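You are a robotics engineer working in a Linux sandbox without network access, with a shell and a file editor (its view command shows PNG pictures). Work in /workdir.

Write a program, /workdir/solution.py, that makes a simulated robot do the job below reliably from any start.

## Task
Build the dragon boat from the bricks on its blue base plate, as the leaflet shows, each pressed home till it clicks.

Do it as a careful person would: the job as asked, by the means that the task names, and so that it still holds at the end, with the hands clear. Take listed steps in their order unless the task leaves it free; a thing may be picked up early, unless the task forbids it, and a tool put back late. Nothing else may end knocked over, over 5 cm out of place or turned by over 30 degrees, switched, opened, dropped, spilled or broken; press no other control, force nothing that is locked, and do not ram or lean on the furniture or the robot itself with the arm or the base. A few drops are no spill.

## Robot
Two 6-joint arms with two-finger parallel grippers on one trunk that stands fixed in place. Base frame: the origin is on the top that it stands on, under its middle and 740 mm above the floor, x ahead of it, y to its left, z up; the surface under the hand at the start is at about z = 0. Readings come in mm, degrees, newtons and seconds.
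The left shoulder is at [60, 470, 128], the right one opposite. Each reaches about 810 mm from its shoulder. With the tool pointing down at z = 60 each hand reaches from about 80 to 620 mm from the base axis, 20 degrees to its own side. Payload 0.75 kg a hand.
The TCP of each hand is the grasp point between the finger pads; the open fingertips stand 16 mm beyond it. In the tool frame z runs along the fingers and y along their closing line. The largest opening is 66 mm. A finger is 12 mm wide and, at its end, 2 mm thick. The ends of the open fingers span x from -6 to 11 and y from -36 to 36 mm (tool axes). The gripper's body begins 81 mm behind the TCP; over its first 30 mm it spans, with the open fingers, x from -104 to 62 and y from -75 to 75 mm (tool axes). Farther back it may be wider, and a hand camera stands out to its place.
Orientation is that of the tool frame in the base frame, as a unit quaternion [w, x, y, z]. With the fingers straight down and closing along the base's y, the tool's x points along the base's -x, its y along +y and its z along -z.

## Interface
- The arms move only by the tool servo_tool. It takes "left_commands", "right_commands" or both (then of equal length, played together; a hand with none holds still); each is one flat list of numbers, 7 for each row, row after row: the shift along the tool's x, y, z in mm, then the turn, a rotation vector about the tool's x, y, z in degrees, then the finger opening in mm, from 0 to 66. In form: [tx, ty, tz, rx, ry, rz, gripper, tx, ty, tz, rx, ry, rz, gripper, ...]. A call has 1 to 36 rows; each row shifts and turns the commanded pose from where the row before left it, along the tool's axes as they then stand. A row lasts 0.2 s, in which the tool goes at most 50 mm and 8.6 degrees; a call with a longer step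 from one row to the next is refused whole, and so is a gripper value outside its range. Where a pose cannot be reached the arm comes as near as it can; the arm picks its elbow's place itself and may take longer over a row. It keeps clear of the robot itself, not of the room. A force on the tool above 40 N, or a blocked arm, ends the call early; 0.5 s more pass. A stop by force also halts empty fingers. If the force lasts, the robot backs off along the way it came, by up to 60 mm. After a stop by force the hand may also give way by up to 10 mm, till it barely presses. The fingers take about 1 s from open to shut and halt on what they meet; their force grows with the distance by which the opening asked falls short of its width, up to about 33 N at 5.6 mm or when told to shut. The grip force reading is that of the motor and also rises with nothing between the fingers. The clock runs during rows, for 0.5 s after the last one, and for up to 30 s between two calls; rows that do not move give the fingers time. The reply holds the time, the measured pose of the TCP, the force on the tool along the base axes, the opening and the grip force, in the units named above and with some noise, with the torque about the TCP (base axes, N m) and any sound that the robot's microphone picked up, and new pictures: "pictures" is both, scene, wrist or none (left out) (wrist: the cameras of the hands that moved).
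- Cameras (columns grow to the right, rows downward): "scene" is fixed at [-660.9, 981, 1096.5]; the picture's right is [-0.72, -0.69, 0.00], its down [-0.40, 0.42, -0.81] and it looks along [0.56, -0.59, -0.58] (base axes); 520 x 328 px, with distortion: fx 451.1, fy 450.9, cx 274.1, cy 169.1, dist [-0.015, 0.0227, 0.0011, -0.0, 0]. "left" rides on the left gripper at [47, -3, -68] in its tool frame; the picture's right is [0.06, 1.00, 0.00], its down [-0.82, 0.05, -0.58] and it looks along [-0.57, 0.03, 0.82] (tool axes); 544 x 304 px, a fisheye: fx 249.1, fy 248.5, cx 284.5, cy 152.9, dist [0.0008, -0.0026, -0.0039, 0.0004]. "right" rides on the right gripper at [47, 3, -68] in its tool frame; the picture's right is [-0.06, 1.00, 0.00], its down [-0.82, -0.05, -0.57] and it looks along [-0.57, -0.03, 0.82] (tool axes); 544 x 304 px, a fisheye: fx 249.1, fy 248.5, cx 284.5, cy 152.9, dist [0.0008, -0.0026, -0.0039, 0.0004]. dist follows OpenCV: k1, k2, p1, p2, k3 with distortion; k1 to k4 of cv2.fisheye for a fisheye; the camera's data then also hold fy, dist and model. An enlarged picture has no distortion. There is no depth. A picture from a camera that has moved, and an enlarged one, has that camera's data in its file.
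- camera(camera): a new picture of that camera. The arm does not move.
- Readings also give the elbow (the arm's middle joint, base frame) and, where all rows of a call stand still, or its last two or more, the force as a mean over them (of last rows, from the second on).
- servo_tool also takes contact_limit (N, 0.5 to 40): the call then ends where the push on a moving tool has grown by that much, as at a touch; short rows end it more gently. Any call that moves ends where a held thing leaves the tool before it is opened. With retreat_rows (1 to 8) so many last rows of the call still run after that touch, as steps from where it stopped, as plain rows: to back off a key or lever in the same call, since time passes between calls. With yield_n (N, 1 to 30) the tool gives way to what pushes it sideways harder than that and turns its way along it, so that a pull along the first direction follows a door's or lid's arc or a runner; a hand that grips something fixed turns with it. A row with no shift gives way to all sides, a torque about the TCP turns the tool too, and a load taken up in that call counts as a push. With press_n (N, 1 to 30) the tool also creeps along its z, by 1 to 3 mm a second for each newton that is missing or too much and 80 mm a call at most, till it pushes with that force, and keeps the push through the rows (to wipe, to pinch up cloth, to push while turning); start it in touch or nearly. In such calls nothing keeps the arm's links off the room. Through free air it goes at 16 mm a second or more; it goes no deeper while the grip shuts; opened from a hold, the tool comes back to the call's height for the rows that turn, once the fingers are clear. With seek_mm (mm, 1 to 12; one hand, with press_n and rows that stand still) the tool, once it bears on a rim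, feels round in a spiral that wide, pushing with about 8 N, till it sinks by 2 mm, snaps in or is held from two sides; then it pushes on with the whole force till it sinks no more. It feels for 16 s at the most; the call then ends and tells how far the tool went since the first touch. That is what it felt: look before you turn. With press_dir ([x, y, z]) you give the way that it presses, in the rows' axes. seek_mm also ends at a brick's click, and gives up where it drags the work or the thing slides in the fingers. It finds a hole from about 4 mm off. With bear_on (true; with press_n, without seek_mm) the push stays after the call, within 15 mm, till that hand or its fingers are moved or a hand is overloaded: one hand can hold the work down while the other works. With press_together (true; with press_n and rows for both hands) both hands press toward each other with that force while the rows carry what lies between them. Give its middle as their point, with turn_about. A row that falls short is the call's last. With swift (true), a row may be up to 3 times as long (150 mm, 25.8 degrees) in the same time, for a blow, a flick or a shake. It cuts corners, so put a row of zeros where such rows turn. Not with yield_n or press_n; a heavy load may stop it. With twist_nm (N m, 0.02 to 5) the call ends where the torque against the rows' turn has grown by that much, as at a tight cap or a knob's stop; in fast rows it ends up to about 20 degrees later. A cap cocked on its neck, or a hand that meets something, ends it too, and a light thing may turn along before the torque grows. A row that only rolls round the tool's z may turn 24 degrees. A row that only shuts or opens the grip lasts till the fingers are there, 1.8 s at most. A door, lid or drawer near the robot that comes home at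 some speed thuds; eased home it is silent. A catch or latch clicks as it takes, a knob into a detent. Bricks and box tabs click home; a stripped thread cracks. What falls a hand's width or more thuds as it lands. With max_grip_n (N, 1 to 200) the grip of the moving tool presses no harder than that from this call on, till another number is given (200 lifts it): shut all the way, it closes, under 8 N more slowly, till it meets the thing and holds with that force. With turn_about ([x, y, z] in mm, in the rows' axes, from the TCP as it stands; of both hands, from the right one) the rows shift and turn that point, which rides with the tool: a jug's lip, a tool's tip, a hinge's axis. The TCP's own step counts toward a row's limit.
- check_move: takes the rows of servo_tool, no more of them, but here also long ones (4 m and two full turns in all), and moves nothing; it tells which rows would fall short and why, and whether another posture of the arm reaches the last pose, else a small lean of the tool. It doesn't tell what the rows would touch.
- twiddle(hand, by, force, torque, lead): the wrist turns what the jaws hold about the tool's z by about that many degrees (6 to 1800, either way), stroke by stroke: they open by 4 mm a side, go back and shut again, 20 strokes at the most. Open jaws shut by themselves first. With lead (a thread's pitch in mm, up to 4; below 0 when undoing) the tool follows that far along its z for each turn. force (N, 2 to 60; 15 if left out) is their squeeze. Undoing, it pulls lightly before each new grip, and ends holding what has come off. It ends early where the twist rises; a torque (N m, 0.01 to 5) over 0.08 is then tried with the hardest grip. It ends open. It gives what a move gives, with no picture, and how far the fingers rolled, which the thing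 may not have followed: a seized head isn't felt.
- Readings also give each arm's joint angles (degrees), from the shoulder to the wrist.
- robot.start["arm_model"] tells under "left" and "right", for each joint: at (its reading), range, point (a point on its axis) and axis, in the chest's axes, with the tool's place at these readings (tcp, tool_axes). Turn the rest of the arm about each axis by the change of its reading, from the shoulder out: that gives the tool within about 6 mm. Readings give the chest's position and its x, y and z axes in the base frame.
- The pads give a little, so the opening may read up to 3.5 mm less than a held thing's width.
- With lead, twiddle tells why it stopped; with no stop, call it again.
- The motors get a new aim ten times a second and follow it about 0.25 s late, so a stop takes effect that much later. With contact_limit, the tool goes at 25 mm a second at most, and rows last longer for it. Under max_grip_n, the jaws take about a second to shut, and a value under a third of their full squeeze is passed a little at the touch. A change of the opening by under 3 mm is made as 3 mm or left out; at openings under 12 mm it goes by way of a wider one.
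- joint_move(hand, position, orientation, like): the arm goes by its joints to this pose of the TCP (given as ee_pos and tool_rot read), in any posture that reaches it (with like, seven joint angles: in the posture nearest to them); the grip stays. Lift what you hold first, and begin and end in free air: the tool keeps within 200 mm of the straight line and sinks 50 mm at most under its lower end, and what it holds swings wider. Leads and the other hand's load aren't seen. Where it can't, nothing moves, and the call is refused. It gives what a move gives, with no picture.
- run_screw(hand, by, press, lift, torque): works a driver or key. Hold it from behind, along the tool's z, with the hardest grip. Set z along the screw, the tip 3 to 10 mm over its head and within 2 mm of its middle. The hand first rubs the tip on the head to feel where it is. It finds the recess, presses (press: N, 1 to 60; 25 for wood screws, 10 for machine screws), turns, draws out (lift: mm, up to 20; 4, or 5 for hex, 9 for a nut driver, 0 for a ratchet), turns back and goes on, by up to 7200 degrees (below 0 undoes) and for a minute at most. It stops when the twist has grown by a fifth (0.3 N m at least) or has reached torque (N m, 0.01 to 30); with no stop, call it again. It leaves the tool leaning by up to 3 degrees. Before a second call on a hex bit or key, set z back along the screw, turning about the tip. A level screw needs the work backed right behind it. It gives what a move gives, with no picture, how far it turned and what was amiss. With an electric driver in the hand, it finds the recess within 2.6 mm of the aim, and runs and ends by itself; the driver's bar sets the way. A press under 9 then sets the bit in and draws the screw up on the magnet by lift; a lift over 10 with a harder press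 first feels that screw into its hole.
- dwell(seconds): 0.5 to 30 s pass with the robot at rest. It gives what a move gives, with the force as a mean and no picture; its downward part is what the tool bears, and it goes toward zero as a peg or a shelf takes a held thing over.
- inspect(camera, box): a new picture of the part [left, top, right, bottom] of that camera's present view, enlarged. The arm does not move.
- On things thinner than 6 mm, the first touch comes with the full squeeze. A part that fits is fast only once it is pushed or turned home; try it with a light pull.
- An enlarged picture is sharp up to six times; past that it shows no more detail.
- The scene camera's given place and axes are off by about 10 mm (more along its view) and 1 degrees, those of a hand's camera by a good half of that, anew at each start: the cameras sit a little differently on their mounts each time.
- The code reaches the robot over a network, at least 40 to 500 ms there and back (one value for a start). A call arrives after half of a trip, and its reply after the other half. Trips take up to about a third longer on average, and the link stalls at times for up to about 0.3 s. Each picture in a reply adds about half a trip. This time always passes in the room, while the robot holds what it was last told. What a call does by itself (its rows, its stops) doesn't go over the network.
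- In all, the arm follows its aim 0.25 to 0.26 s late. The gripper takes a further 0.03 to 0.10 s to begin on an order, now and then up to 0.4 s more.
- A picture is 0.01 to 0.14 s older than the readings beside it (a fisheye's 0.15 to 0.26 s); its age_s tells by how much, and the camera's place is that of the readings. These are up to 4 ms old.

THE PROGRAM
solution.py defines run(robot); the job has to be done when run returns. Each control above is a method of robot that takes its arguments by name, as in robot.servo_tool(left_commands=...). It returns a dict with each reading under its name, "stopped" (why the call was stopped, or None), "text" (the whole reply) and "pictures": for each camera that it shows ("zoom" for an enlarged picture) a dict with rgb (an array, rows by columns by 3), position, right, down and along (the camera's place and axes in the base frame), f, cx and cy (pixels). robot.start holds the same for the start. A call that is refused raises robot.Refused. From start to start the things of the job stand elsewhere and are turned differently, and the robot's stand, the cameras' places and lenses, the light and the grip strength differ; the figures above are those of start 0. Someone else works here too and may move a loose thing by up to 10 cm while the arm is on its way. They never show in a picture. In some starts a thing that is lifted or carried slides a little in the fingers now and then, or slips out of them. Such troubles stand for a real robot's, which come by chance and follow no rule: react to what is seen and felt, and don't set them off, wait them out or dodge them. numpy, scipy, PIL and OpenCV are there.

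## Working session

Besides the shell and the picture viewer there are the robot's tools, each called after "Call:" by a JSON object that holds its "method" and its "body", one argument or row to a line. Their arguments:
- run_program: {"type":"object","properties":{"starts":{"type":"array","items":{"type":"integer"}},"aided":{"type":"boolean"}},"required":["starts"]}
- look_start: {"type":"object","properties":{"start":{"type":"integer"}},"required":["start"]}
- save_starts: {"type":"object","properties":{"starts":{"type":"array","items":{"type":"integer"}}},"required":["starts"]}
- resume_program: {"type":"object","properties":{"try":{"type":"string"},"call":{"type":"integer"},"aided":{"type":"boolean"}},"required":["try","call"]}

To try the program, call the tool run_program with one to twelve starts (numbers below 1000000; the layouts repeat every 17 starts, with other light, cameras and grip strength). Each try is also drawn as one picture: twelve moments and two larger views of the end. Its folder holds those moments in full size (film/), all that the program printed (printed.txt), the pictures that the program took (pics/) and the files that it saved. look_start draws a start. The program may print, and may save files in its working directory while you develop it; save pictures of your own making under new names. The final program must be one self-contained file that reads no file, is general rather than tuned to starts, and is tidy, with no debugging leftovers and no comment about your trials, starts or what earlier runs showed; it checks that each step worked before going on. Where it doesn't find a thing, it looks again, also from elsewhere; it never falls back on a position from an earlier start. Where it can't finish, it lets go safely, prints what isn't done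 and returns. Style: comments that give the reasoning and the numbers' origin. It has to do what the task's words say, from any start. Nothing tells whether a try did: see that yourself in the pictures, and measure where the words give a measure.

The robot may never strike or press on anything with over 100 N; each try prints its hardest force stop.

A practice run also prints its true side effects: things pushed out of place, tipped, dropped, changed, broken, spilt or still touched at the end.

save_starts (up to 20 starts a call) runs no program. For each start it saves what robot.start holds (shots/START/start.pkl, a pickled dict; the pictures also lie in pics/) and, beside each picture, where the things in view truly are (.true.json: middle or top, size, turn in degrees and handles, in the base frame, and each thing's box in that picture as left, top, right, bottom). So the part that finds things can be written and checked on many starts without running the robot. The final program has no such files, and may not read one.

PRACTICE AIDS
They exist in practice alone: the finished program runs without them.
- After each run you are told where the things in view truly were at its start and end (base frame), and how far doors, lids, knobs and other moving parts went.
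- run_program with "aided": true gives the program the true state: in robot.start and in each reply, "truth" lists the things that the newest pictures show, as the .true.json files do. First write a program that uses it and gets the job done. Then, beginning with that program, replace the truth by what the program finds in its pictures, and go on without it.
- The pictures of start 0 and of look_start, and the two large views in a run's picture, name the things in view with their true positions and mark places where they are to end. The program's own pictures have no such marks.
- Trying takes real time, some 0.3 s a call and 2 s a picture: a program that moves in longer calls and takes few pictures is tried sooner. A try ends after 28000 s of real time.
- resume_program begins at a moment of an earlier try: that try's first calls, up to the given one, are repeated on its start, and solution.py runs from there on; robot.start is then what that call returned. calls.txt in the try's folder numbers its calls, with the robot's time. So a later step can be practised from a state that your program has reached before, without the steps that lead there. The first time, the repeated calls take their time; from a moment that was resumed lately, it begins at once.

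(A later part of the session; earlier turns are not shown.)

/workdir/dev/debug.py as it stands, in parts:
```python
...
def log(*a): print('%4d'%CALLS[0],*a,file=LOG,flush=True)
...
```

Call:
{"method": "run_program", "body": {
  "starts": [0,2,3,5,6,10]
}}

```text
start 0: the program ran to its end; ended at 1331 s after 671 calls; force stops 3, the hardest at 43 N; side effects: dragon is still touched; picture: runs/020_start0/film.png
truly, at the start (base frame, mm): blue base plate middle [221.0, -2.0, 14.0], turned 90.0 degrees; red two-by-four brick middle [314.0, 196.0, 21.0], turned 88.0 degrees; red two-by-two brick middle [409.0, -178.0, 21.0], turned 28.0 degrees; red two-by-four brick middle [229.0, 164.0, 21.0], turned 67.0 degrees; yellow two-by-four brick middle [315.0, -221.0, 21.0], turned 87.0 degrees; yellow two-by-four brick middle [379.0, 150.0, 21.0], turned -154.0 degrees; yellow two-by-four brick middle [398.0, -239.0, 21.0], turned 162.0 degrees; brown two-by-six building plate middle [298.0, -334.0, 14.0], turned 147.0 degrees; brown two-by-six building plate middle [374.0, -89.0, 14.0], turned 90.0 degrees; white two-by-two brick middle [270.0, 267.0, 21.0], turned -86.0 degrees; white two-by-two brick middle [403.0, 212.0, 21.0], turned 68.0 degrees; green two-by-two brick middle [354.0, 48.0, 21.0], turned 168.0 degrees; green two-by-two brick middle [427.0, 264.0, 21.0], turned 2.0 degrees; beige round brick middle [425.0, -13.0, 21.0], turned -70.0 degrees; beige round brick middle [449.0, -91.0, 21.0], turned 129.0 degrees; green two-by-two sloped brick middle [297.0, 360.0, 21.0], turned 138.0 degrees
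truly, at the end (base frame, mm): blue base plate middle [223.0, 2.0, 14.0], turned 91.0 degrees; red two-by-four brick middle [224.0, -46.0, 27.0], turned -89.0 degrees; red two-by-two brick middle [223.0, 2.0, 27.0], turned -89.0 degrees; red two-by-four brick middle [223.0, 50.0, 27.0], turned -89.0 degrees; yellow two-by-four brick middle [223.0, 2.0, 46.0], turned 91.0 degrees; yellow two-by-four brick middle [222.0, 66.0, 46.0], turned 91.0 degrees; yellow two-by-four brick middle [224.0, -62.0, 46.0], turned -89.0 degrees; brown two-by-six building plate middle [223.0, 34.0, 59.0], turned 1.0 degrees; brown two-by-six building plate middle [224.0, -14.0, 59.0], turned 1.0 degrees; white two-by-two brick middle [223.0, 34.0, 72.0], turned 91.0 degrees; white two-by-two brick middle [224.0, -14.0, 72.0], turned -179.0 degrees; green two-by-two brick middle [354.0, 48.0, 21.0], turned 168.0 degrees; green two-by-two brick middle [222.0, 82.0, 66.0], turned 91.0 degrees; beige round brick middle [425.0, -13.0, 21.0], turned -70.0 degrees; beige round brick middle [449.0, -91.0, 21.0], turned 129.0 degrees; green two-by-two sloped brick middle [297.0, 360.0, 21.0], turned 138.0 degrees
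Trying again: the green 2x2 brick does not go home.
Trying again: the green 2x2 brick does not go home.
Trying again: the green 2x2 brick does not go home.
Not finished: stopped for development.

start 2: the program ran to its end; ended at 1789 s after 1034 calls; force stops 1, the hardest at 42 N; side effects: dragon is still touched; picture: runs/020_start2/film.png
truly, at the start (base frame, mm): blue base plate middle [221.0, -2.0, 14.0], turned 90.0 degrees; red two-by-four brick middle [314.0, 196.0, 21.0], turned 88.0 degrees; red two-by-two brick middle [455.0, -130.0, 21.0], turned 70.0 degrees; red two-by-four brick middle [349.0, 338.0, 21.0], turned -10.0 degrees; yellow two-by-four brick middle [315.0, -221.0, 21.0], turned 87.0 degrees; yellow two-by-four brick middle [383.0, -115.0, 21.0], turned -80.0 degrees; yellow two-by-four brick middle [266.0, -308.0, 21.0], turned 2.0 degrees; brown two-by-six building plate middle [169.0, -202.0, 14.0], turned 43.0 degrees; brown two-by-six building plate middle [424.0, -45.0, 14.0], turned 180.0 degrees; white two-by-two brick middle [355.0, 267.0, 21.0], turned -89.0 degrees; white two-by-two brick middle [460.0, 12.0, 21.0], turned -165.0 degrees; green two-by-two brick middle [424.0, 75.0, 21.0], turned 103.0 degrees; green two-by-two brick middle [170.0, 218.0, 21.0], turned -164.0 degrees; beige round brick middle [371.0, 151.0, 21.0], turned 91.0 degrees; beige round brick middle [423.0, 145.0, 21.0], turned -33.0 degrees; green two-by-two sloped brick middle [165.0, 279.0, 21.0], turned 67.0 degrees
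truly, at the end (base frame, mm): blue base plate middle [213.0, -11.0, 14.0], turned 76.0 degrees; red two-by-four brick middle [201.0, -58.0, 27.0], turned -104.0 degrees; red two-by-two brick middle [213.0, -11.0, 27.0], turned -104.0 degrees; red two-by-four brick middle [224.0, 35.0, 27.0], turned 76.0 degrees; yellow two-by-four brick middle [213.0, -11.0, 46.0], turned 76.0 degrees; yellow two-by-four brick middle [197.0, -73.0, 46.0], turned 76.0 degrees; yellow two-by-four brick middle [228.0, 51.0, 46.0], turned 76.0 degrees; brown two-by-six building plate middle [221.0, 20.0, 59.0], turned 166.0 degrees; brown two-by-six building plate middle [209.0, -27.0, 59.0], turned -14.0 degrees; white two-by-two brick middle [221.0, 20.0, 72.0], turned 166.0 degrees; white two-by-two brick middle [209.0, -27.0, 72.0], turned -104.0 degrees; green two-by-two brick middle [193.0, -89.0, 85.0], turned -104.0 degrees; green two-by-two brick middle [232.0, 66.0, 66.0], turned -14.0 degrees; beige round brick middle [209.0, -27.0, 91.0], turned -104.0 degrees; beige round brick middle [221.0, 20.0, 91.0], turned 76.0 degrees; green two-by-two sloped brick middle [232.0, 66.0, 85.0], turned -104.0 degrees
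Trying again: the yellow 2x4 brick does not go home.
Trying again: the orange 1x2 brick does not go home.
Trying again: the boat is not where it was seen.
Not finished: stopped for development.

start 3: the program ran to its end; ended at 1521 s after 705 calls; force stops 0; side effects: dragon is still touched; picture: runs/020_start3/film.png
truly, at the start (base frame, mm): blue base plate middle [205.0, -5.0, 14.0], turned 91.0 degrees; red two-by-four brick middle [391.0, 193.0, 21.0], turned -4.0 degrees; red two-by-two brick middle [335.0, -214.0, 21.0], turned 170.0 degrees; red two-by-four brick middle [299.0, 362.0, 21.0], turned -35.0 degrees; yellow two-by-four brick middle [425.0, -146.0, 21.0], turned 33.0 degrees; yellow two-by-four brick middle [353.0, 76.0, 21.0], turned -90.0 degrees; yellow two-by-four brick middle [207.0, -174.0, 21.0], turned -78.0 degrees; brown two-by-six building plate middle [175.0, -300.0, 14.0], turned 109.0 degrees; brown two-by-six building plate middle [359.0, -90.0, 14.0], turned 91.0 degrees; white two-by-two brick middle [182.0, 156.0, 21.0], turned 39.0 degrees; white two-by-two brick middle [419.0, 78.0, 21.0], turned 91.0 degrees; green two-by-two brick middle [299.0, 43.0, 21.0], turned 92.0 degrees; green two-by-two brick middle [391.0, 262.0, 21.0], turned 105.0 degrees; beige round brick middle [346.0, -8.0, 21.0], turned 24.0 degrees; beige round brick middle [405.0, 131.0, 21.0], turned -73.0 degrees; green two-by-two sloped brick middle [238.0, 229.0, 21.0], turned 161.0 degrees
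truly, at the end (base frame, mm): blue base plate middle [182.0, -11.0, 14.0], turned -158.0 degrees; red two-by-four brick middle [227.0, 7.0, 27.0], turned 22.0 degrees; red two-by-two brick middle [182.0, -11.0, 27.0], turned -68.0 degrees; red two-by-four brick middle [138.0, -29.0, 27.0], turned -158.0 degrees; yellow two-by-four brick middle [242.0, 13.0, 47.0], turned 22.0 degrees; yellow two-by-four brick middle [123.0, -35.0, 47.0], turned -158.0 degrees; yellow two-by-four brick middle [182.0, -11.0, 46.0], turned -158.0 degrees; brown two-by-six building plate middle [153.0, -23.0, 59.0], turned 112.0 degrees; brown two-by-six building plate middle [197.0, -5.0, 59.0], turned 112.0 degrees; white two-by-two brick middle [153.0, -23.0, 72.0], turned -68.0 degrees; white two-by-two brick middle [197.0, -5.0, 72.0], turned 22.0 degrees; green two-by-two brick middle [255.0, -340.0, 207.0], turned -2.0 degrees; green two-by-two brick middle [108.0, -42.0, 66.0], turned 22.0 degrees; beige round brick middle [346.0, -8.0, 21.0], turned 24.0 degrees; beige round brick middle [405.0, 131.0, 21.0], turned -73.0 degrees; green two-by-two sloped brick middle [238.0, 229.0, 21.0], turned 161.0 degrees
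Trying again: the red 2x4 brick is not where it was seen.
Trying again: the green 2x2 brick does not go home.
Not finished: the base plate is not to be found.

start 5: the program ran to its end; ended at 1258 s after 678 calls; force stops 0; side effects: dragon is still touched; picture: runs/020_start5/film.png
truly, at the start (base frame, mm): blue base plate middle [211.0, 8.0, 14.0], turned 89.0 degrees; red two-by-four brick middle [297.0, 224.0, 21.0], turned -162.0 degrees; red two-by-two brick middle [298.0, -118.0, 21.0], turned 60.0 degrees; red two-by-four brick middle [203.0, 184.0, 21.0], turned -90.0 degrees; yellow two-by-four brick middle [299.0, -214.0, 21.0], turned 85.0 degrees; yellow two-by-four brick middle [309.0, -58.0, 21.0], turned 163.0 degrees; yellow two-by-four brick middle [362.0, -263.0, 21.0], turned -88.0 degrees; brown two-by-six building plate middle [193.0, -204.0, 14.0], turned -25.0 degrees; brown two-by-six building plate middle [426.0, -89.0, 14.0], turned 52.0 degrees; white two-by-two brick middle [268.0, 324.0, 21.0], turned 62.0 degrees; white two-by-two brick middle [421.0, 136.0, 21.0], turned -177.0 degrees; green two-by-two brick middle [342.0, 34.0, 21.0], turned -87.0 degrees; green two-by-two brick middle [357.0, 285.0, 21.0], turned -15.0 degrees; beige round brick middle [445.0, 195.0, 21.0], turned -133.0 degrees; beige round brick middle [418.0, -1.0, 21.0], turned -74.0 degrees; green two-by-two sloped brick middle [447.0, 315.0, 21.0], turned -100.0 degrees
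truly, at the end (base frame, mm): blue base plate middle [207.0, 10.0, 14.0], turned 88.0 degrees; red two-by-four brick middle [206.0, -38.0, 27.0], turned 88.0 degrees; red two-by-two brick middle [207.0, 10.0, 27.0], turned 88.0 degrees; red two-by-four brick middle [209.0, 58.0, 27.0], turned 88.0 degrees; yellow two-by-four brick middle [207.0, 10.0, 46.0], turned -92.0 degrees; yellow two-by-four brick middle [209.0, 74.0, 46.0], turned -92.0 degrees; yellow two-by-four brick middle [205.0, -54.0, 47.0], turned 88.0 degrees; brown two-by-six building plate middle [208.0, 42.0, 59.0], turned 178.0 degrees; brown two-by-six building plate middle [207.0, -6.0, 59.0], turned -2.0 degrees; white two-by-two brick middle [208.0, 42.0, 72.0], turned 178.0 degrees; white two-by-two brick middle [206.0, -6.0, 72.0], turned -2.0 degrees; green two-by-two brick middle [342.0, 34.0, 21.0], turned -87.0 degrees; green two-by-two brick middle [209.0, 90.0, 66.0], turned 88.0 degrees; beige round brick middle [445.0, 195.0, 21.0], turned -133.0 degrees; beige round brick middle [418.0, -1.0, 21.0], turned -74.0 degrees; green two-by-two sloped brick middle [447.0, 315.0, 21.0], turned -100.0 degrees
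Trying again: the green 2x2 brick does not go home.
Trying again: the green 2x2 brick does not go home.
Trying again: the green 2x2 brick does not go home.
Not finished: stopped for development.

start 6: the program ran to its end; ended at 1654 s after 957 calls; force stops 1, the hardest at 40 N; side effects: none; picture: runs/020_start6/film.png
truly, at the start (base frame, mm): blue base plate middle [194.0, 34.0, 14.0], turned 87.0 degrees; red two-by-four brick middle [314.0, 196.0, 21.0], turned 88.0 degrees; red two-by-two brick middle [311.0, -151.0, 21.0], turned 92.0 degrees; red two-by-four brick middle [257.0, 195.0, 21.0], turned -88.0 degrees; yellow two-by-four brick middle [423.0, -194.0, 21.0], turned 148.0 degrees; yellow two-by-four brick middle [436.0, -18.0, 21.0], turned -61.0 degrees; yellow two-by-four brick middle [295.0, -288.0, 21.0], turned -80.0 degrees; brown two-by-six building plate middle [170.0, -153.0, 14.0], turned 51.0 degrees; brown two-by-six building plate middle [374.0, -89.0, 14.0], turned 90.0 degrees; white two-by-two brick middle [327.0, 367.0, 21.0], turned -16.0 degrees; white two-by-two brick middle [374.0, 212.0, 21.0], turned 89.0 degrees; green two-by-two brick middle [426.0, 62.0, 21.0], turned 138.0 degrees; green two-by-two brick middle [214.0, 324.0, 21.0], turned -137.0 degrees; beige round brick middle [371.0, 151.0, 21.0], turned 91.0 degrees; beige round brick middle [450.0, 171.0, 21.0], turned 92.0 degrees; green two-by-two sloped brick middle [431.0, 226.0, 21.0], turned -163.0 degrees
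truly, at the end (base frame, mm): blue base plate middle [197.0, 16.0, 14.0], turned 91.0 degrees; red two-by-four brick middle [198.0, -32.0, 27.0], turned 90.0 degrees; red two-by-two brick middle [197.0, 16.0, 27.0], turned -89.0 degrees; red two-by-four brick middle [197.0, 64.0, 27.0], turned 91.0 degrees; yellow two-by-four brick middle [197.0, 16.0, 46.0], turned -89.0 degrees; yellow two-by-four brick middle [198.0, -48.0, 46.0], turned 90.0 degrees; yellow two-by-four brick middle [197.0, 80.0, 46.0], turned -89.0 degrees; brown two-by-six building plate middle [197.0, 48.0, 59.0], turned -179.0 degrees; brown two-by-six building plate middle [198.0, 0.0, 59.0], turned 1.0 degrees; white two-by-two brick middle [197.0, 48.0, 72.0], turned 91.0 degrees; white two-by-two brick middle [198.0, 0.0, 72.0], turned -179.0 degrees; green two-by-two brick middle [198.0, -64.0, 85.0], turned 90.0 degrees; green two-by-two brick middle [197.0, 96.0, 66.0], turned 1.0 degrees; beige round brick middle [197.0, 48.0, 91.0], turned -89.0 degrees; beige round brick middle [198.0, 0.0, 91.0], turned 91.0 degrees; green two-by-two sloped brick middle [197.0, 96.0, 85.0], turned -89.0 degrees
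Trying again: the yellow 2x4 brick is not where it was seen.
Trying again: the green 2x2 slope does not go home.
The dragon boat is built.

start 10: the program ran to its end; ended at 1093 s after 575 calls; force stops 0; side effects: dragon is still touched; picture: runs/020_start10/film.png
truly, at the start (base frame, mm): blue base plate middle [221.0, -2.0, 14.0], turned 90.0 degrees; red two-by-four brick middle [314.0, 196.0, 21.0], turned 88.0 degrees; red two-by-two brick middle [326.0, -202.0, 21.0], turned 88.0 degrees; red two-by-four brick middle [213.0, 271.0, 21.0], turned -75.0 degrees; yellow two-by-four brick middle [411.0, -204.0, 21.0], turned -127.0 degrees; yellow two-by-four brick middle [431.0, -1.0, 21.0], turned -99.0 degrees; yellow two-by-four brick middle [226.0, -336.0, 21.0], turned -40.0 degrees; brown two-by-six building plate middle [153.0, -241.0, 13.0], turned 136.0 degrees; brown two-by-six building plate middle [374.0, -89.0, 14.0], turned 90.0 degrees; white two-by-two brick middle [189.0, 153.0, 21.0], turned -180.0 degrees; white two-by-two brick middle [374.0, 212.0, 21.0], turned 89.0 degrees; green two-by-two brick middle [446.0, 217.0, 21.0], turned 5.0 degrees; green two-by-two brick middle [188.0, 360.0, 21.0], turned 141.0 degrees; beige round brick middle [444.0, -97.0, 21.0], turned 74.0 degrees; beige round brick middle [367.0, 153.0, 21.0], turned -101.0 degrees; green two-by-two sloped brick middle [309.0, 313.0, 21.0], turned -64.0 degrees
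truly, at the end (base frame, mm): blue base plate middle [221.0, -2.0, 14.0], turned 90.0 degrees; red two-by-four brick middle [221.0, -50.0, 27.0], turned 90.0 degrees; red two-by-two brick middle [221.0, -2.0, 27.0], turned -90.0 degrees; red two-by-four brick middle [220.0, 46.0, 27.0], turned 90.0 degrees; yellow two-by-four brick middle [221.0, -2.0, 46.0], turned 90.0 degrees; yellow two-by-four brick middle [221.0, -66.0, 46.0], turned 90.0 degrees; yellow two-by-four brick middle [220.0, 62.0, 46.0], turned 90.0 degrees; brown two-by-six building plate middle [221.0, 30.0, 59.0], turned 0.0 degrees; brown two-by-six building plate middle [221.0, -18.0, 59.0], turned 0.0 degrees; white two-by-two brick middle [255.0, 340.0, 207.0], turned -91.0 degrees; white two-by-two brick middle [374.0, 212.0, 21.0], turned 89.0 degrees; green two-by-two brick middle [446.0, 217.0, 21.0], turned 5.0 degrees; green two-by-two brick middle [220.0, 78.0, 66.0], turned -90.0 degrees; beige round brick middle [444.0, -97.0, 21.0], turned 74.0 degrees; beige round brick middle [367.0, 153.0, 21.0], turned -101.0 degrees; green two-by-two sloped brick middle [309.0, 313.0, 21.0], turned -64.0 degrees
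Trying again: the boat is not where it was seen.
Trying again: the boat is not where it was seen.
Trying again: the boat is not where it was seen.
Not finished: stopped for development.
```

```bash
cd /workdir && cat > dev/sum.py <<'E'
import sys,re,glob
for d in sorted(glob.glob('runs/%s*'%sys.argv[1])):
    out=[];cur=None;print(d[5:],end=': ')
    for l in open(d+'/log.txt'):
        w=l.split()
        if len(w)<2: continue
        if w[1]=='take': out.append('\n  ' if 0 else '')
        if w[1]=='press': out.append(' %s:%s'%(w[0],w[2][0].upper()))
        if w[1]=='touch': out.append('t')
        if w[1]=='rub': out.append('r')
        if w[1]=='push': out.append('p'+(w[2] if 'click' in l else '')+('POP' if 'pop' in l else ''))
        if w[1]=='BUILT': out.append('#%s'%w[2]+('' if float(w[-1])>0.75 else '(q%s)'%w[-1]))
        if w[1]=='!!': out.append(' [%s !%s]'%(w[0],' '.join(w[3:])[-26:]))
        if w[1] in('put_down','carry_plate','search','right_up','stand_up'): out.append(' <%s %s>'%(w[0],w[1]))
        if w[1]=='send': out.append(' {%s %s}'%(w[0],l[l.rindex('[')+1:].strip()[:60]))
        if w[1]=='cpu': out.append(' cpu'+w[2])
    print(''.join(out))
E
python dev/sum.py 020
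```

```text
020_start0:  98:Ltpp18#1 130:Rtrrp12#2 169:Ltrrrrtrrrrtrrrttrrrppp24#3 259:Ltp12#4 285:Rtrrppp24#5 337:Rtrp12#6 382:Rtrrp12#7 427:Rtrp12#8 459:Ltrrrrtrpppp {494 'stops so far: 1, the hardest at 43 N', 'stopped in row 4 (l}p {496 'stops so far: 1, the hardest at 43 N']} [496 !2x2 brick does not go home] {497 'stops so far: 1, the hardest at 43 N']} {499 'stops so far: 1, the hardest at 43 N']} {500 'stops so far: 1, the hardest at 43 N']} 501:L {503 'stops so far: 1, the hardest at 43 N']} {504 'stops so far: 1, the hardest at 43 N']} {506 'stops so far: 1, the hardest at 43 N']} {507 'stops so far: 1, the hardest at 43 N']} {509 'stops so far: 1, the hardest at 43 N']}tr {511 'stops so far: 1, the hardest at 43 N']} {513 'heard: click', 'stops so far: 1, the hardest at 43 N']}p12 {515 'stops so far: 1, the hardest at 43 N']} {517 'stops so far: 1, the hardest at 43 N']} {518 'stops so far: 1, the hardest at 43 N']}#9 {521 'stops so far: 1, the hardest at 43 N']} {522 'stops so far: 1, the hardest at 43 N']} {525 'stops so far: 1, the hardest at 43 N']} {526 'stops so far: 1, the hardest at 43 N']} {527 'stops so far: 1, the hardest at 43 N']} {528 'stops so far: 1, the hardest at 43 N']} {529 'stops so far: 1, the hardest at 43 N']} {530 'stops so far: 1, the hardest at 43 N']} {531 'stops so far: 1, the hardest at 43 N']} {533 'stops so far: 1, the hardest at 43 N']} {534 'stops so far: 1, the hardest at 43 N']} {535 'stops so far: 1, the hardest at 43 N']} {537 'stops so far: 1, the hardest at 43 N']} {538 'stops so far: 1, the hardest at 43 N']} 539:L {540 'stops so far: 1, the hardest at 43 N']} {542 'stops so far: 1, the hardest at 43 N']} {544 'stops so far: 1, the hardest at 43 N']} {545 'stops so far: 1, the hardest at 43 N']} {546 'stops so far: 1,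 the hardest at 43 N']} {548 'stops so far: 1, the hardest at 43 N']}tr {550 'stops so far: 1, the hardest at 43 N']} {552 'heard: click', 'stops so far: 1, the hardest at 43 N']}p12 {554 'stops so far: 1, the hardest at 43 N']} {556 'stops so far: 1, the hardest at 43 N']} {557 'stops so far: 1, the hardest at 43 N']}#10 {559 'stops so far: 1, the hardest at 43 N']} {560 'stops so far: 1, the hardest at 43 N']} {563 'stops so far: 1, the hardest at 43 N']} {564 'stops so far: 1, the hardest at 43 N']} {565 'stops so far: 1, the hardest at 43 N']} {567 'stops so far: 1, the hardest at 43 N']} {568 'stops so far: 1, the hardest at 43 N']} {569 'stops so far: 1, the hardest at 43 N']} {570 'stops so far: 1, the hardest at 43 N']} {571 'stops so far: 1, the hardest at 43 N']} {572 'stops so far: 1, the hardest at 43 N']} {573 'stops so far: 1, the hardest at 43 N']} {575 'stops so far: 1, the hardest at 43 N']} {576 'stops so far: 1, the hardest at 43 N']} 577:L {578 'stops so far: 1, the hardest at 43 N']} {579 'stops so far: 1, the hardest at 43 N']} {580 'stops so far: 1, the hardest at 43 N']} {582 'stops so far: 1, the hardest at 43 N']} {583 'stops so far: 1, the hardest at 43 N']} {584 'stops so far: 1, the hardest at 43 N']} {586 'stops so far: 1, the hardest at 43 N']}tr {588 'stops so far: 1, the hardest at 43 N']} {590 'heard: click', 'stops so far: 1, the hardest at 43 N']}p12 {592 'stops so far: 1, the hardest at 43 N']} {594 'stops so far: 1, the hardest at 43 N']} {595 'stops so far: 1, the hardest at 43 N']}#11 {597 'stops so far: 1, the hardest at 43 N']} {598 'stops so far: 1, the hardest at 43 N']} {599 'stops so far: 1, the hardest at 43 N']} {600 'stops so far: 1, the hardest at 43 N']} {603 'stops so far: 1, the hardest at 43 N']} {604 'stops so far: 1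, the hardest at 43 N']} {605 'stops so far: 1, the hardest at 43 N']} {607 'stops so far: 1, the hardest at 43 N']} {608 'stops so far: 1, the hardest at 43 N']} {609 'stops so far: 1, the hardest at 43 N']} {610 'stops so far: 1, the hardest at 43 N']} {611 'stops so far: 1, the hardest at 43 N']} {613 'stops so far: 1, the hardest at 43 N']} {614 'stops so far: 1, the hardest at 43 N']} 615:R {616 'stops so far: 1, the hardest at 43 N']} {617 'stops so far: 1, the hardest at 43 N']} {618 'stops so far: 1, the hardest at 43 N']} {620 'stops so far: 1, the hardest at 43 N']} {622 'stops so far: 1, the hardest at 43 N']}tr {624 'stops so far: 1, the hardest at 43 N']}r {626 'stops so far: 1, the hardest at 43 N']} {628 'stops so far: 1, the hardest at 43 N']}p {630 'stops so far: 1, the hardest at 43 N']}p {632 'stops so far: 1, the hardest at 43 N']}p {634 'stops so far: 1, the hardest at 43 N']}p {636 'stops so far: 2, the hardest at 43 N', 'stopped in row 3 (r}p {638 'stops so far: 2, the hardest at 43 N']} [638 !2x2 brick does not go home] {639 'stops so far: 2, the hardest at 43 N']} {641 'stops so far: 2, the hardest at 43 N']} {642 'stops so far: 2, the hardest at 43 N']} 643:R {645 'stops so far: 2, the hardest at 43 N']} {646 'stops so far: 2, the hardest at 43 N']} {648 'stops so far: 2, the hardest at 43 N']} {650 'stops so far: 2, the hardest at 43 N']}tr {652 'stops so far: 2, the hardest at 43 N']} {654 'stops so far: 2, the hardest at 43 N']}p {656 'stops so far: 2, the hardest at 43 N']}p {658 'stops so far: 2, the hardest at 43 N']}p {660 'stops so far: 2, the hardest at 43 N']}p {662 'stops so far: 3, the hardest at 43 N', 'stopped in row 6 (r}p {664 'stops so far: 3, the hardest at 43 N']} [664 !2x2 brick does not go home] {665 'stops so far: 3, the hardest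 at 43 N']} {667 'stops so far: 3, the hardest at 43 N']} {668 'stops so far: 3, the hardest at 43 N']} {670 'stops so far: 3, the hardest at 43 N']} {671 'stops so far: 3, the hardest at 43 N']} cpu39
020_start10:  99:Ltrppp24#1 140:Rtrp12#2 187:Ltpp18#3 237:Rtrrrppp24#4 292:Rtppp24#5 <343 put_down> 383:Rttp12#6 448:Rtp12#7 483:Rtrrp12#8 516:Ltrp12#9 546:L [550 !t is not where it was seen] 555:L [559 !t is not where it was seen] 564:L [568 !t is not where it was seen] cpu33
020_start2:  110:Ltrpp18#1 167:Rtrrrrtrrp12#2 233:Ltrrpp18#3 279:Rtrrppppp [307 !2x4 brick does not go home] 311:Rtrrrrpp18#4 361:Rtrrrppp24#5 419:Rtrrppp24#6 461:Rtrrrrtrrrrtrrrrp12#7(q0.18) {551 'heard: pop']} 553:Rtrrrrp12#8 598:Ltrp12#9 628:Ltpp18#10 <679 put_down> 702:Rtrp12#11 749:Rtrpppp29#12 787:Ltpp18#13 823:Lttp12#14 860:Ltp12#15 <904 put_down> 934:Rtrrrppp24#16 974:Ltpppp {991 'stops so far: 1, the hardest at 42 N', 'stopped in row 4 (l}p {993 'stops so far: 1, the hardest at 42 N']} [993 !1x2 brick does not go home] {994 'stops so far: 1, the hardest at 42 N']} {996 'stops so far: 1, the hardest at 42 N']} {997 'stops so far: 1, the hardest at 42 N']} 998:L {1000 'stops so far: 1, the hardest at 42 N']} {1002 'stops so far: 1, the hardest at 42 N']} {1003 'stops so far: 1, the hardest at 42 N']} {1004 'stops so far: 1, the hardest at 42 N']} {1006 'stops so far: 1, the hardest at 42 N']} {1007 'stops so far: 1, the hardest at 42 N']} {1008 'stops so far: 1, the hardest at 42 N']} {1010 'stops so far: 1, the hardest at 42 N']}tr {1012 'stops so far: 1, the hardest at 42 N']}r {1014 'stops so far: 1, the hardest at 42 N']}r {1016 'stops so far: 1, the hardest at 42 N']}r {1018 'stops so far: 1, the hardest at 42 N']} {1020 'stops so far: 1, the hardest at 42 N']} {1021 'stops so far: 1, the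 hardest at 42 N']} {1023 'stops so far: 1, the hardest at 42 N']} {1024 'stops so far: 1, the hardest at 42 N']} {1025 'stops so far: 1, the hardest at 42 N']} {1026 'stops so far: 1, the hardest at 42 N']} {1027 'stops so far: 1, the hardest at 42 N']} [1028 !t is not where it was seen] {1029 'stops so far: 1, the hardest at 42 N']} {1031 'stops so far: 1, the hardest at 42 N']} {1032 'stops so far: 1, the hardest at 42 N']} {1034 'stops so far: 1, the hardest at 42 N']} cpu59
020_start3:  [91 !k is not where it was seen] <96 search> 144:Ltpp18#1 180:Rtrp12#2 226:Ltppp24#3 264:Ltrp12#4 310:Rtrrtppp24#5 360:Rtrrpppp29#6 423:Rtrp12#7 480:Rtp12#8 510:Ltp12#9 539:Ltrp12#10 580:Ltrp12#11 639:Rtrppppp [662 !2x2 brick does not go home] [704 !e plate is not to be found] cpu45
020_start5:  105:Ltrpp18#1 142:Rtp12#2 176:Ltrppp24#3 233:Ltrrrrp12#4 274:Rtrppp24#5 318:Rtrpp18#6 358:Rtrrrrp12#7 406:Rtp12 {419 'heard: pop']}#8 442:Ltrp12#9 473:Ltp12#10 503:Ltp12#11 534:Rtrrrrtrppppp [581 !2x2 brick does not go home] 586:Rtppppp [606 !2x2 brick does not go home] 611:Rtrrrrttrrrtrppppp [672 !2x2 brick does not go home] cpu38
020_start6:  <78 carry_plate> 120:Ltrppp24#1 154:Rtrrrrtrrrrtrp12#2 223:Ltppp24#3 277:Rtrtrpp18#4 316:Rtrppp24#5 [356 !k is not where it was seen] <361 search> 419:Rtrrpp18#6 458:Rtrp12#7 498:Rtrp12#8 527:Ltp12#9 552:Ltp12#10 580:Ltrrrrtrp12#11 630:Rtrppp24#12 667:Ltrrpppp {687 'stops so far: 1, the hardest at 40 N', 'stopped in row 8 (l}p {689 'stops so far: 1, the hardest at 40 N']} [689 !2x2 slope does not go home] {690 'stops so far: 1, the hardest at 40 N']} {692 'stops so far: 1, the hardest at 40 N']} {693 'stops so far: 1, the hardest at 40 N']} 694:L {696 'stops so far: 1, the hardest at 40 N']} {697 'stops so far: 1, the hardest at 40 N']} {699 'stops so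 far: 1, the hardest at 40 N']} {701 'stops so far: 1, the hardest at 40 N']}tr {703 'stops so far: 1, the hardest at 40 N']} {705 'stops so far: 1, the hardest at 40 N']}p {707 'heard: click', 'stops so far: 1, the hardest at 40 N']}p18 {709 'stops so far: 1, the hardest at 40 N']} {711 'stops so far: 1, the hardest at 40 N']} {712 'stops so far: 1, the hardest at 40 N']}#13 {715 'stops so far: 1, the hardest at 40 N']} {716 'stops so far: 1, the hardest at 40 N']} {719 'stops so far: 1, the hardest at 40 N']} {720 'stops so far: 1, the hardest at 40 N']} {721 'stops so far: 1, the hardest at 40 N']} {723 'stops so far: 1, the hardest at 40 N']} {724 'stops so far: 1, the hardest at 40 N']} {725 'stops so far: 1, the hardest at 40 N']} {727 'stops so far: 1, the hardest at 40 N']} {728 'stops so far: 1, the hardest at 40 N']} 729:L {730 'stops so far: 1, the hardest at 40 N']} {732 'stops so far: 1, the hardest at 40 N']} {734 'stops so far: 1, the hardest at 40 N']} {736 'stops so far: 1, the hardest at 40 N']}t {738 'heard: click', 'stops so far: 1, the hardest at 40 N']}p12 {740 'stops so far: 1, the hardest at 40 N']} {742 'stops so far: 1, the hardest at 40 N']} {743 'stops so far: 1, the hardest at 40 N']}#14 {746 'stops so far: 1, the hardest at 40 N']} {747 'stops so far: 1, the hardest at 40 N']} {750 'stops so far: 1, the hardest at 40 N']} {751 'stops so far: 1, the hardest at 40 N']} {753 'stops so far: 1, the hardest at 40 N']} {754 'stops so far: 1, the hardest at 40 N']} {755 'stops so far: 1, the hardest at 40 N']} {756 'stops so far: 1, the hardest at 40 N']} {757 'stops so far: 1, the hardest at 40 N']} {758 'stops so far: 1, the hardest at 40 N']} {759 'stops so far: 1, the hardest at 40 N']} {761 'stops so far: 1, the hardest at 40 N']} {762 'stops so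 far: 1, the hardest at 40 N']} 763:L {764 'stops so far: 1, the hardest at 40 N']} {765 'stops so far: 1, the hardest at 40 N']} {766 'stops so far: 1, the hardest at 40 N']} {768 'stops so far: 1, the hardest at 40 N']} {769 'stops so far: 1, the hardest at 40 N']} {770 'stops so far: 1, the hardest at 40 N']} {771 'stops so far: 1, the hardest at 40 N']} {772 'stops so far: 1, the hardest at 40 N']} {774 'stops so far: 1, the hardest at 40 N']}t {776 'stops so far: 1, the hardest at 40 N']}p {778 'heard: click', 'stops so far: 1, the hardest at 40 N']}p18 {780 'stops so far: 1, the hardest at 40 N']} {782 'stops so far: 1, the hardest at 40 N']} {783 'stops so far: 1, the hardest at 40 N']}#15 {785 'stops so far: 1, the hardest at 40 N']} {786 'stops so far: 1, the hardest at 40 N']} {789 'stops so far: 1, the hardest at 40 N']} {790 'stops so far: 1, the hardest at 40 N']} {792 'stops so far: 1, the hardest at 40 N']} {793 'stops so far: 1, the hardest at 40 N']} {794 'stops so far: 1, the hardest at 40 N']} {796 'stops so far: 1, the hardest at 40 N']} {797 'stops so far: 1, the hardest at 40 N']} 798:L {799 'stops so far: 1, the hardest at 40 N']} {801 'stops so far: 1, the hardest at 40 N']} {802 'stops so far: 1, the hardest at 40 N']} {804 'stops so far: 1, the hardest at 40 N']}t {806 'heard: click', 'stops so far: 1, the hardest at 40 N']}p12 {808 'stops so far: 1, the hardest at 40 N']} {810 'stops so far: 1, the hardest at 40 N']} {811 'stops so far: 1, the hardest at 40 N']}#16 {813 'stops so far: 1, the hardest at 40 N']} {814 'stops so far: 1, the hardest at 40 N']} {817 'stops so far: 1, the hardest at 40 N']} {818 'stops so far: 1, the hardest at 40 N']} {819 'stops so far: 1, the hardest at 40 N']} {820 'stops so far: 1, the hardest at 40 N']} {821 'stops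 so far: 1, the hardest at 40 N']} {823 'stops so far: 1, the hardest at 40 N']} {824 'stops so far: 1, the hardest at 40 N']} {825 'stops so far: 1, the hardest at 40 N']} {826 'stops so far: 1, the hardest at 40 N']} {827 'stops so far: 1, the hardest at 40 N']} {828 'stops so far: 1, the hardest at 40 N']} {830 'stops so far: 1, the hardest at 40 N']} {831 'stops so far: 1, the hardest at 40 N']} 832:L {833 'stops so far: 1, the hardest at 40 N']} {835 'stops so far: 1, the hardest at 40 N']} {836 'stops so far: 1, the hardest at 40 N']} {838 'stops so far: 1, the hardest at 40 N']}t {840 'heard: click', 'stops so far: 1, the hardest at 40 N']}p12 {842 'stops so far: 1, the hardest at 40 N']} {844 'stops so far: 1, the hardest at 40 N']} {845 'stops so far: 1, the hardest at 40 N']}#17 {847 'stops so far: 1, the hardest at 40 N']} {848 'stops so far: 1, the hardest at 40 N']} {851 'stops so far: 1, the hardest at 40 N']} {852 'stops so far: 1, the hardest at 40 N']} {854 'stops so far: 1, the hardest at 40 N']} {855 'stops so far: 1, the hardest at 40 N']} {856 'stops so far: 1, the hardest at 40 N']} {857 'stops so far: 1, the hardest at 40 N']} {858 'stops so far: 1, the hardest at 40 N']} {859 'stops so far: 1, the hardest at 40 N']} {860 'stops so far: 1, the hardest at 40 N']} {861 'stops so far: 1, the hardest at 40 N']} {863 'stops so far: 1, the hardest at 40 N']} {864 'stops so far: 1, the hardest at 40 N']} {865 'stops so far: 1, the hardest at 40 N']} {867 'stops so far: 1, the hardest at 40 N']} {868 'stops so far: 1, the hardest at 40 N']} 869:L {870 'stops so far: 1, the hardest at 40 N']} {872 'stops so far: 1, the hardest at 40 N']} {873 'stops so far: 1, the hardest at 40 N']} {875 'stops so far: 1, the hardest at 40 N']} {876 'stops so far: 1, the hardest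 at 40 N']} {877 'stops so far: 1, the hardest at 40 N']} {879 'stops so far: 1, the hardest at 40 N']}tr {881 'stops so far: 1, the hardest at 40 N']} {883 'heard: click', 'stops so far: 1, the hardest at 40 N']}p12 {885 'stops so far: 1, the hardest at 40 N']} {887 'stops so far: 1, the hardest at 40 N']} {888 'stops so far: 1, the hardest at 40 N']}#18 {890 'stops so far: 1, the hardest at 40 N']} {891 'stops so far: 1, the hardest at 40 N']} {894 'stops so far: 1, the hardest at 40 N']} {895 'stops so far: 1, the hardest at 40 N']} {896 'stops so far: 1, the hardest at 40 N']} {898 'stops so far: 1, the hardest at 40 N']} {899 'stops so far: 1, the hardest at 40 N']} {900 'stops so far: 1, the hardest at 40 N']} {902 'stops so far: 1, the hardest at 40 N']} {903 'stops so far: 1, the hardest at 40 N']} 904:R {905 'stops so far: 1, the hardest at 40 N']} {907 'stops so far: 1, the hardest at 40 N']} {909 'stops so far: 1, the hardest at 40 N']} {911 'stops so far: 1, the hardest at 40 N']}tr {913 'stops so far: 1, the hardest at 40 N']} {915 'stops so far: 1, the hardest at 40 N']}p {917 'heard: click, pop', 'stops so far: 1, the hardest at 40 N']}p18POP {919 'stops so far: 1, the hardest at 40 N']} {921 'stops so far: 1, the hardest at 40 N']} {922 'stops so far: 1, the hardest at 40 N']}#19 {924 'stops so far: 1, the hardest at 40 N']} {925 'stops so far: 1, the hardest at 40 N']} {928 'stops so far: 1, the hardest at 40 N']} {929 'stops so far: 1, the hardest at 40 N']} {931 'stops so far: 1, the hardest at 40 N']} {933 'stops so far: 1, the hardest at 40 N']} {934 'stops so far: 1, the hardest at 40 N']} 935:R {936 'stops so far: 1, the hardest at 40 N']} {937 'stops so far: 1, the hardest at 40 N']} {938 'stops so far: 1, the hardest at 40 N']} {940 'stops so far: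 1, the hardest at 40 N']} {941 'stops so far: 1, the hardest at 40 N']} {943 'stops so far: 1, the hardest at 40 N']} {944 'stops so far: 1, the hardest at 40 N']} {946 'stops so far: 1, the hardest at 40 N']}tr {948 'heard: click', 'stops so far: 1, the hardest at 40 N']} {950 'heard: click', 'stops so far: 1, the hardest at 40 N']}p12 {952 'stops so far: 1, the hardest at 40 N']} {954 'stops so far: 1, the hardest at 40 N']} {955 'stops so far: 1, the hardest at 40 N']}#20 {957 'stops so far: 1, the hardest at 40 N']} cpu53
```

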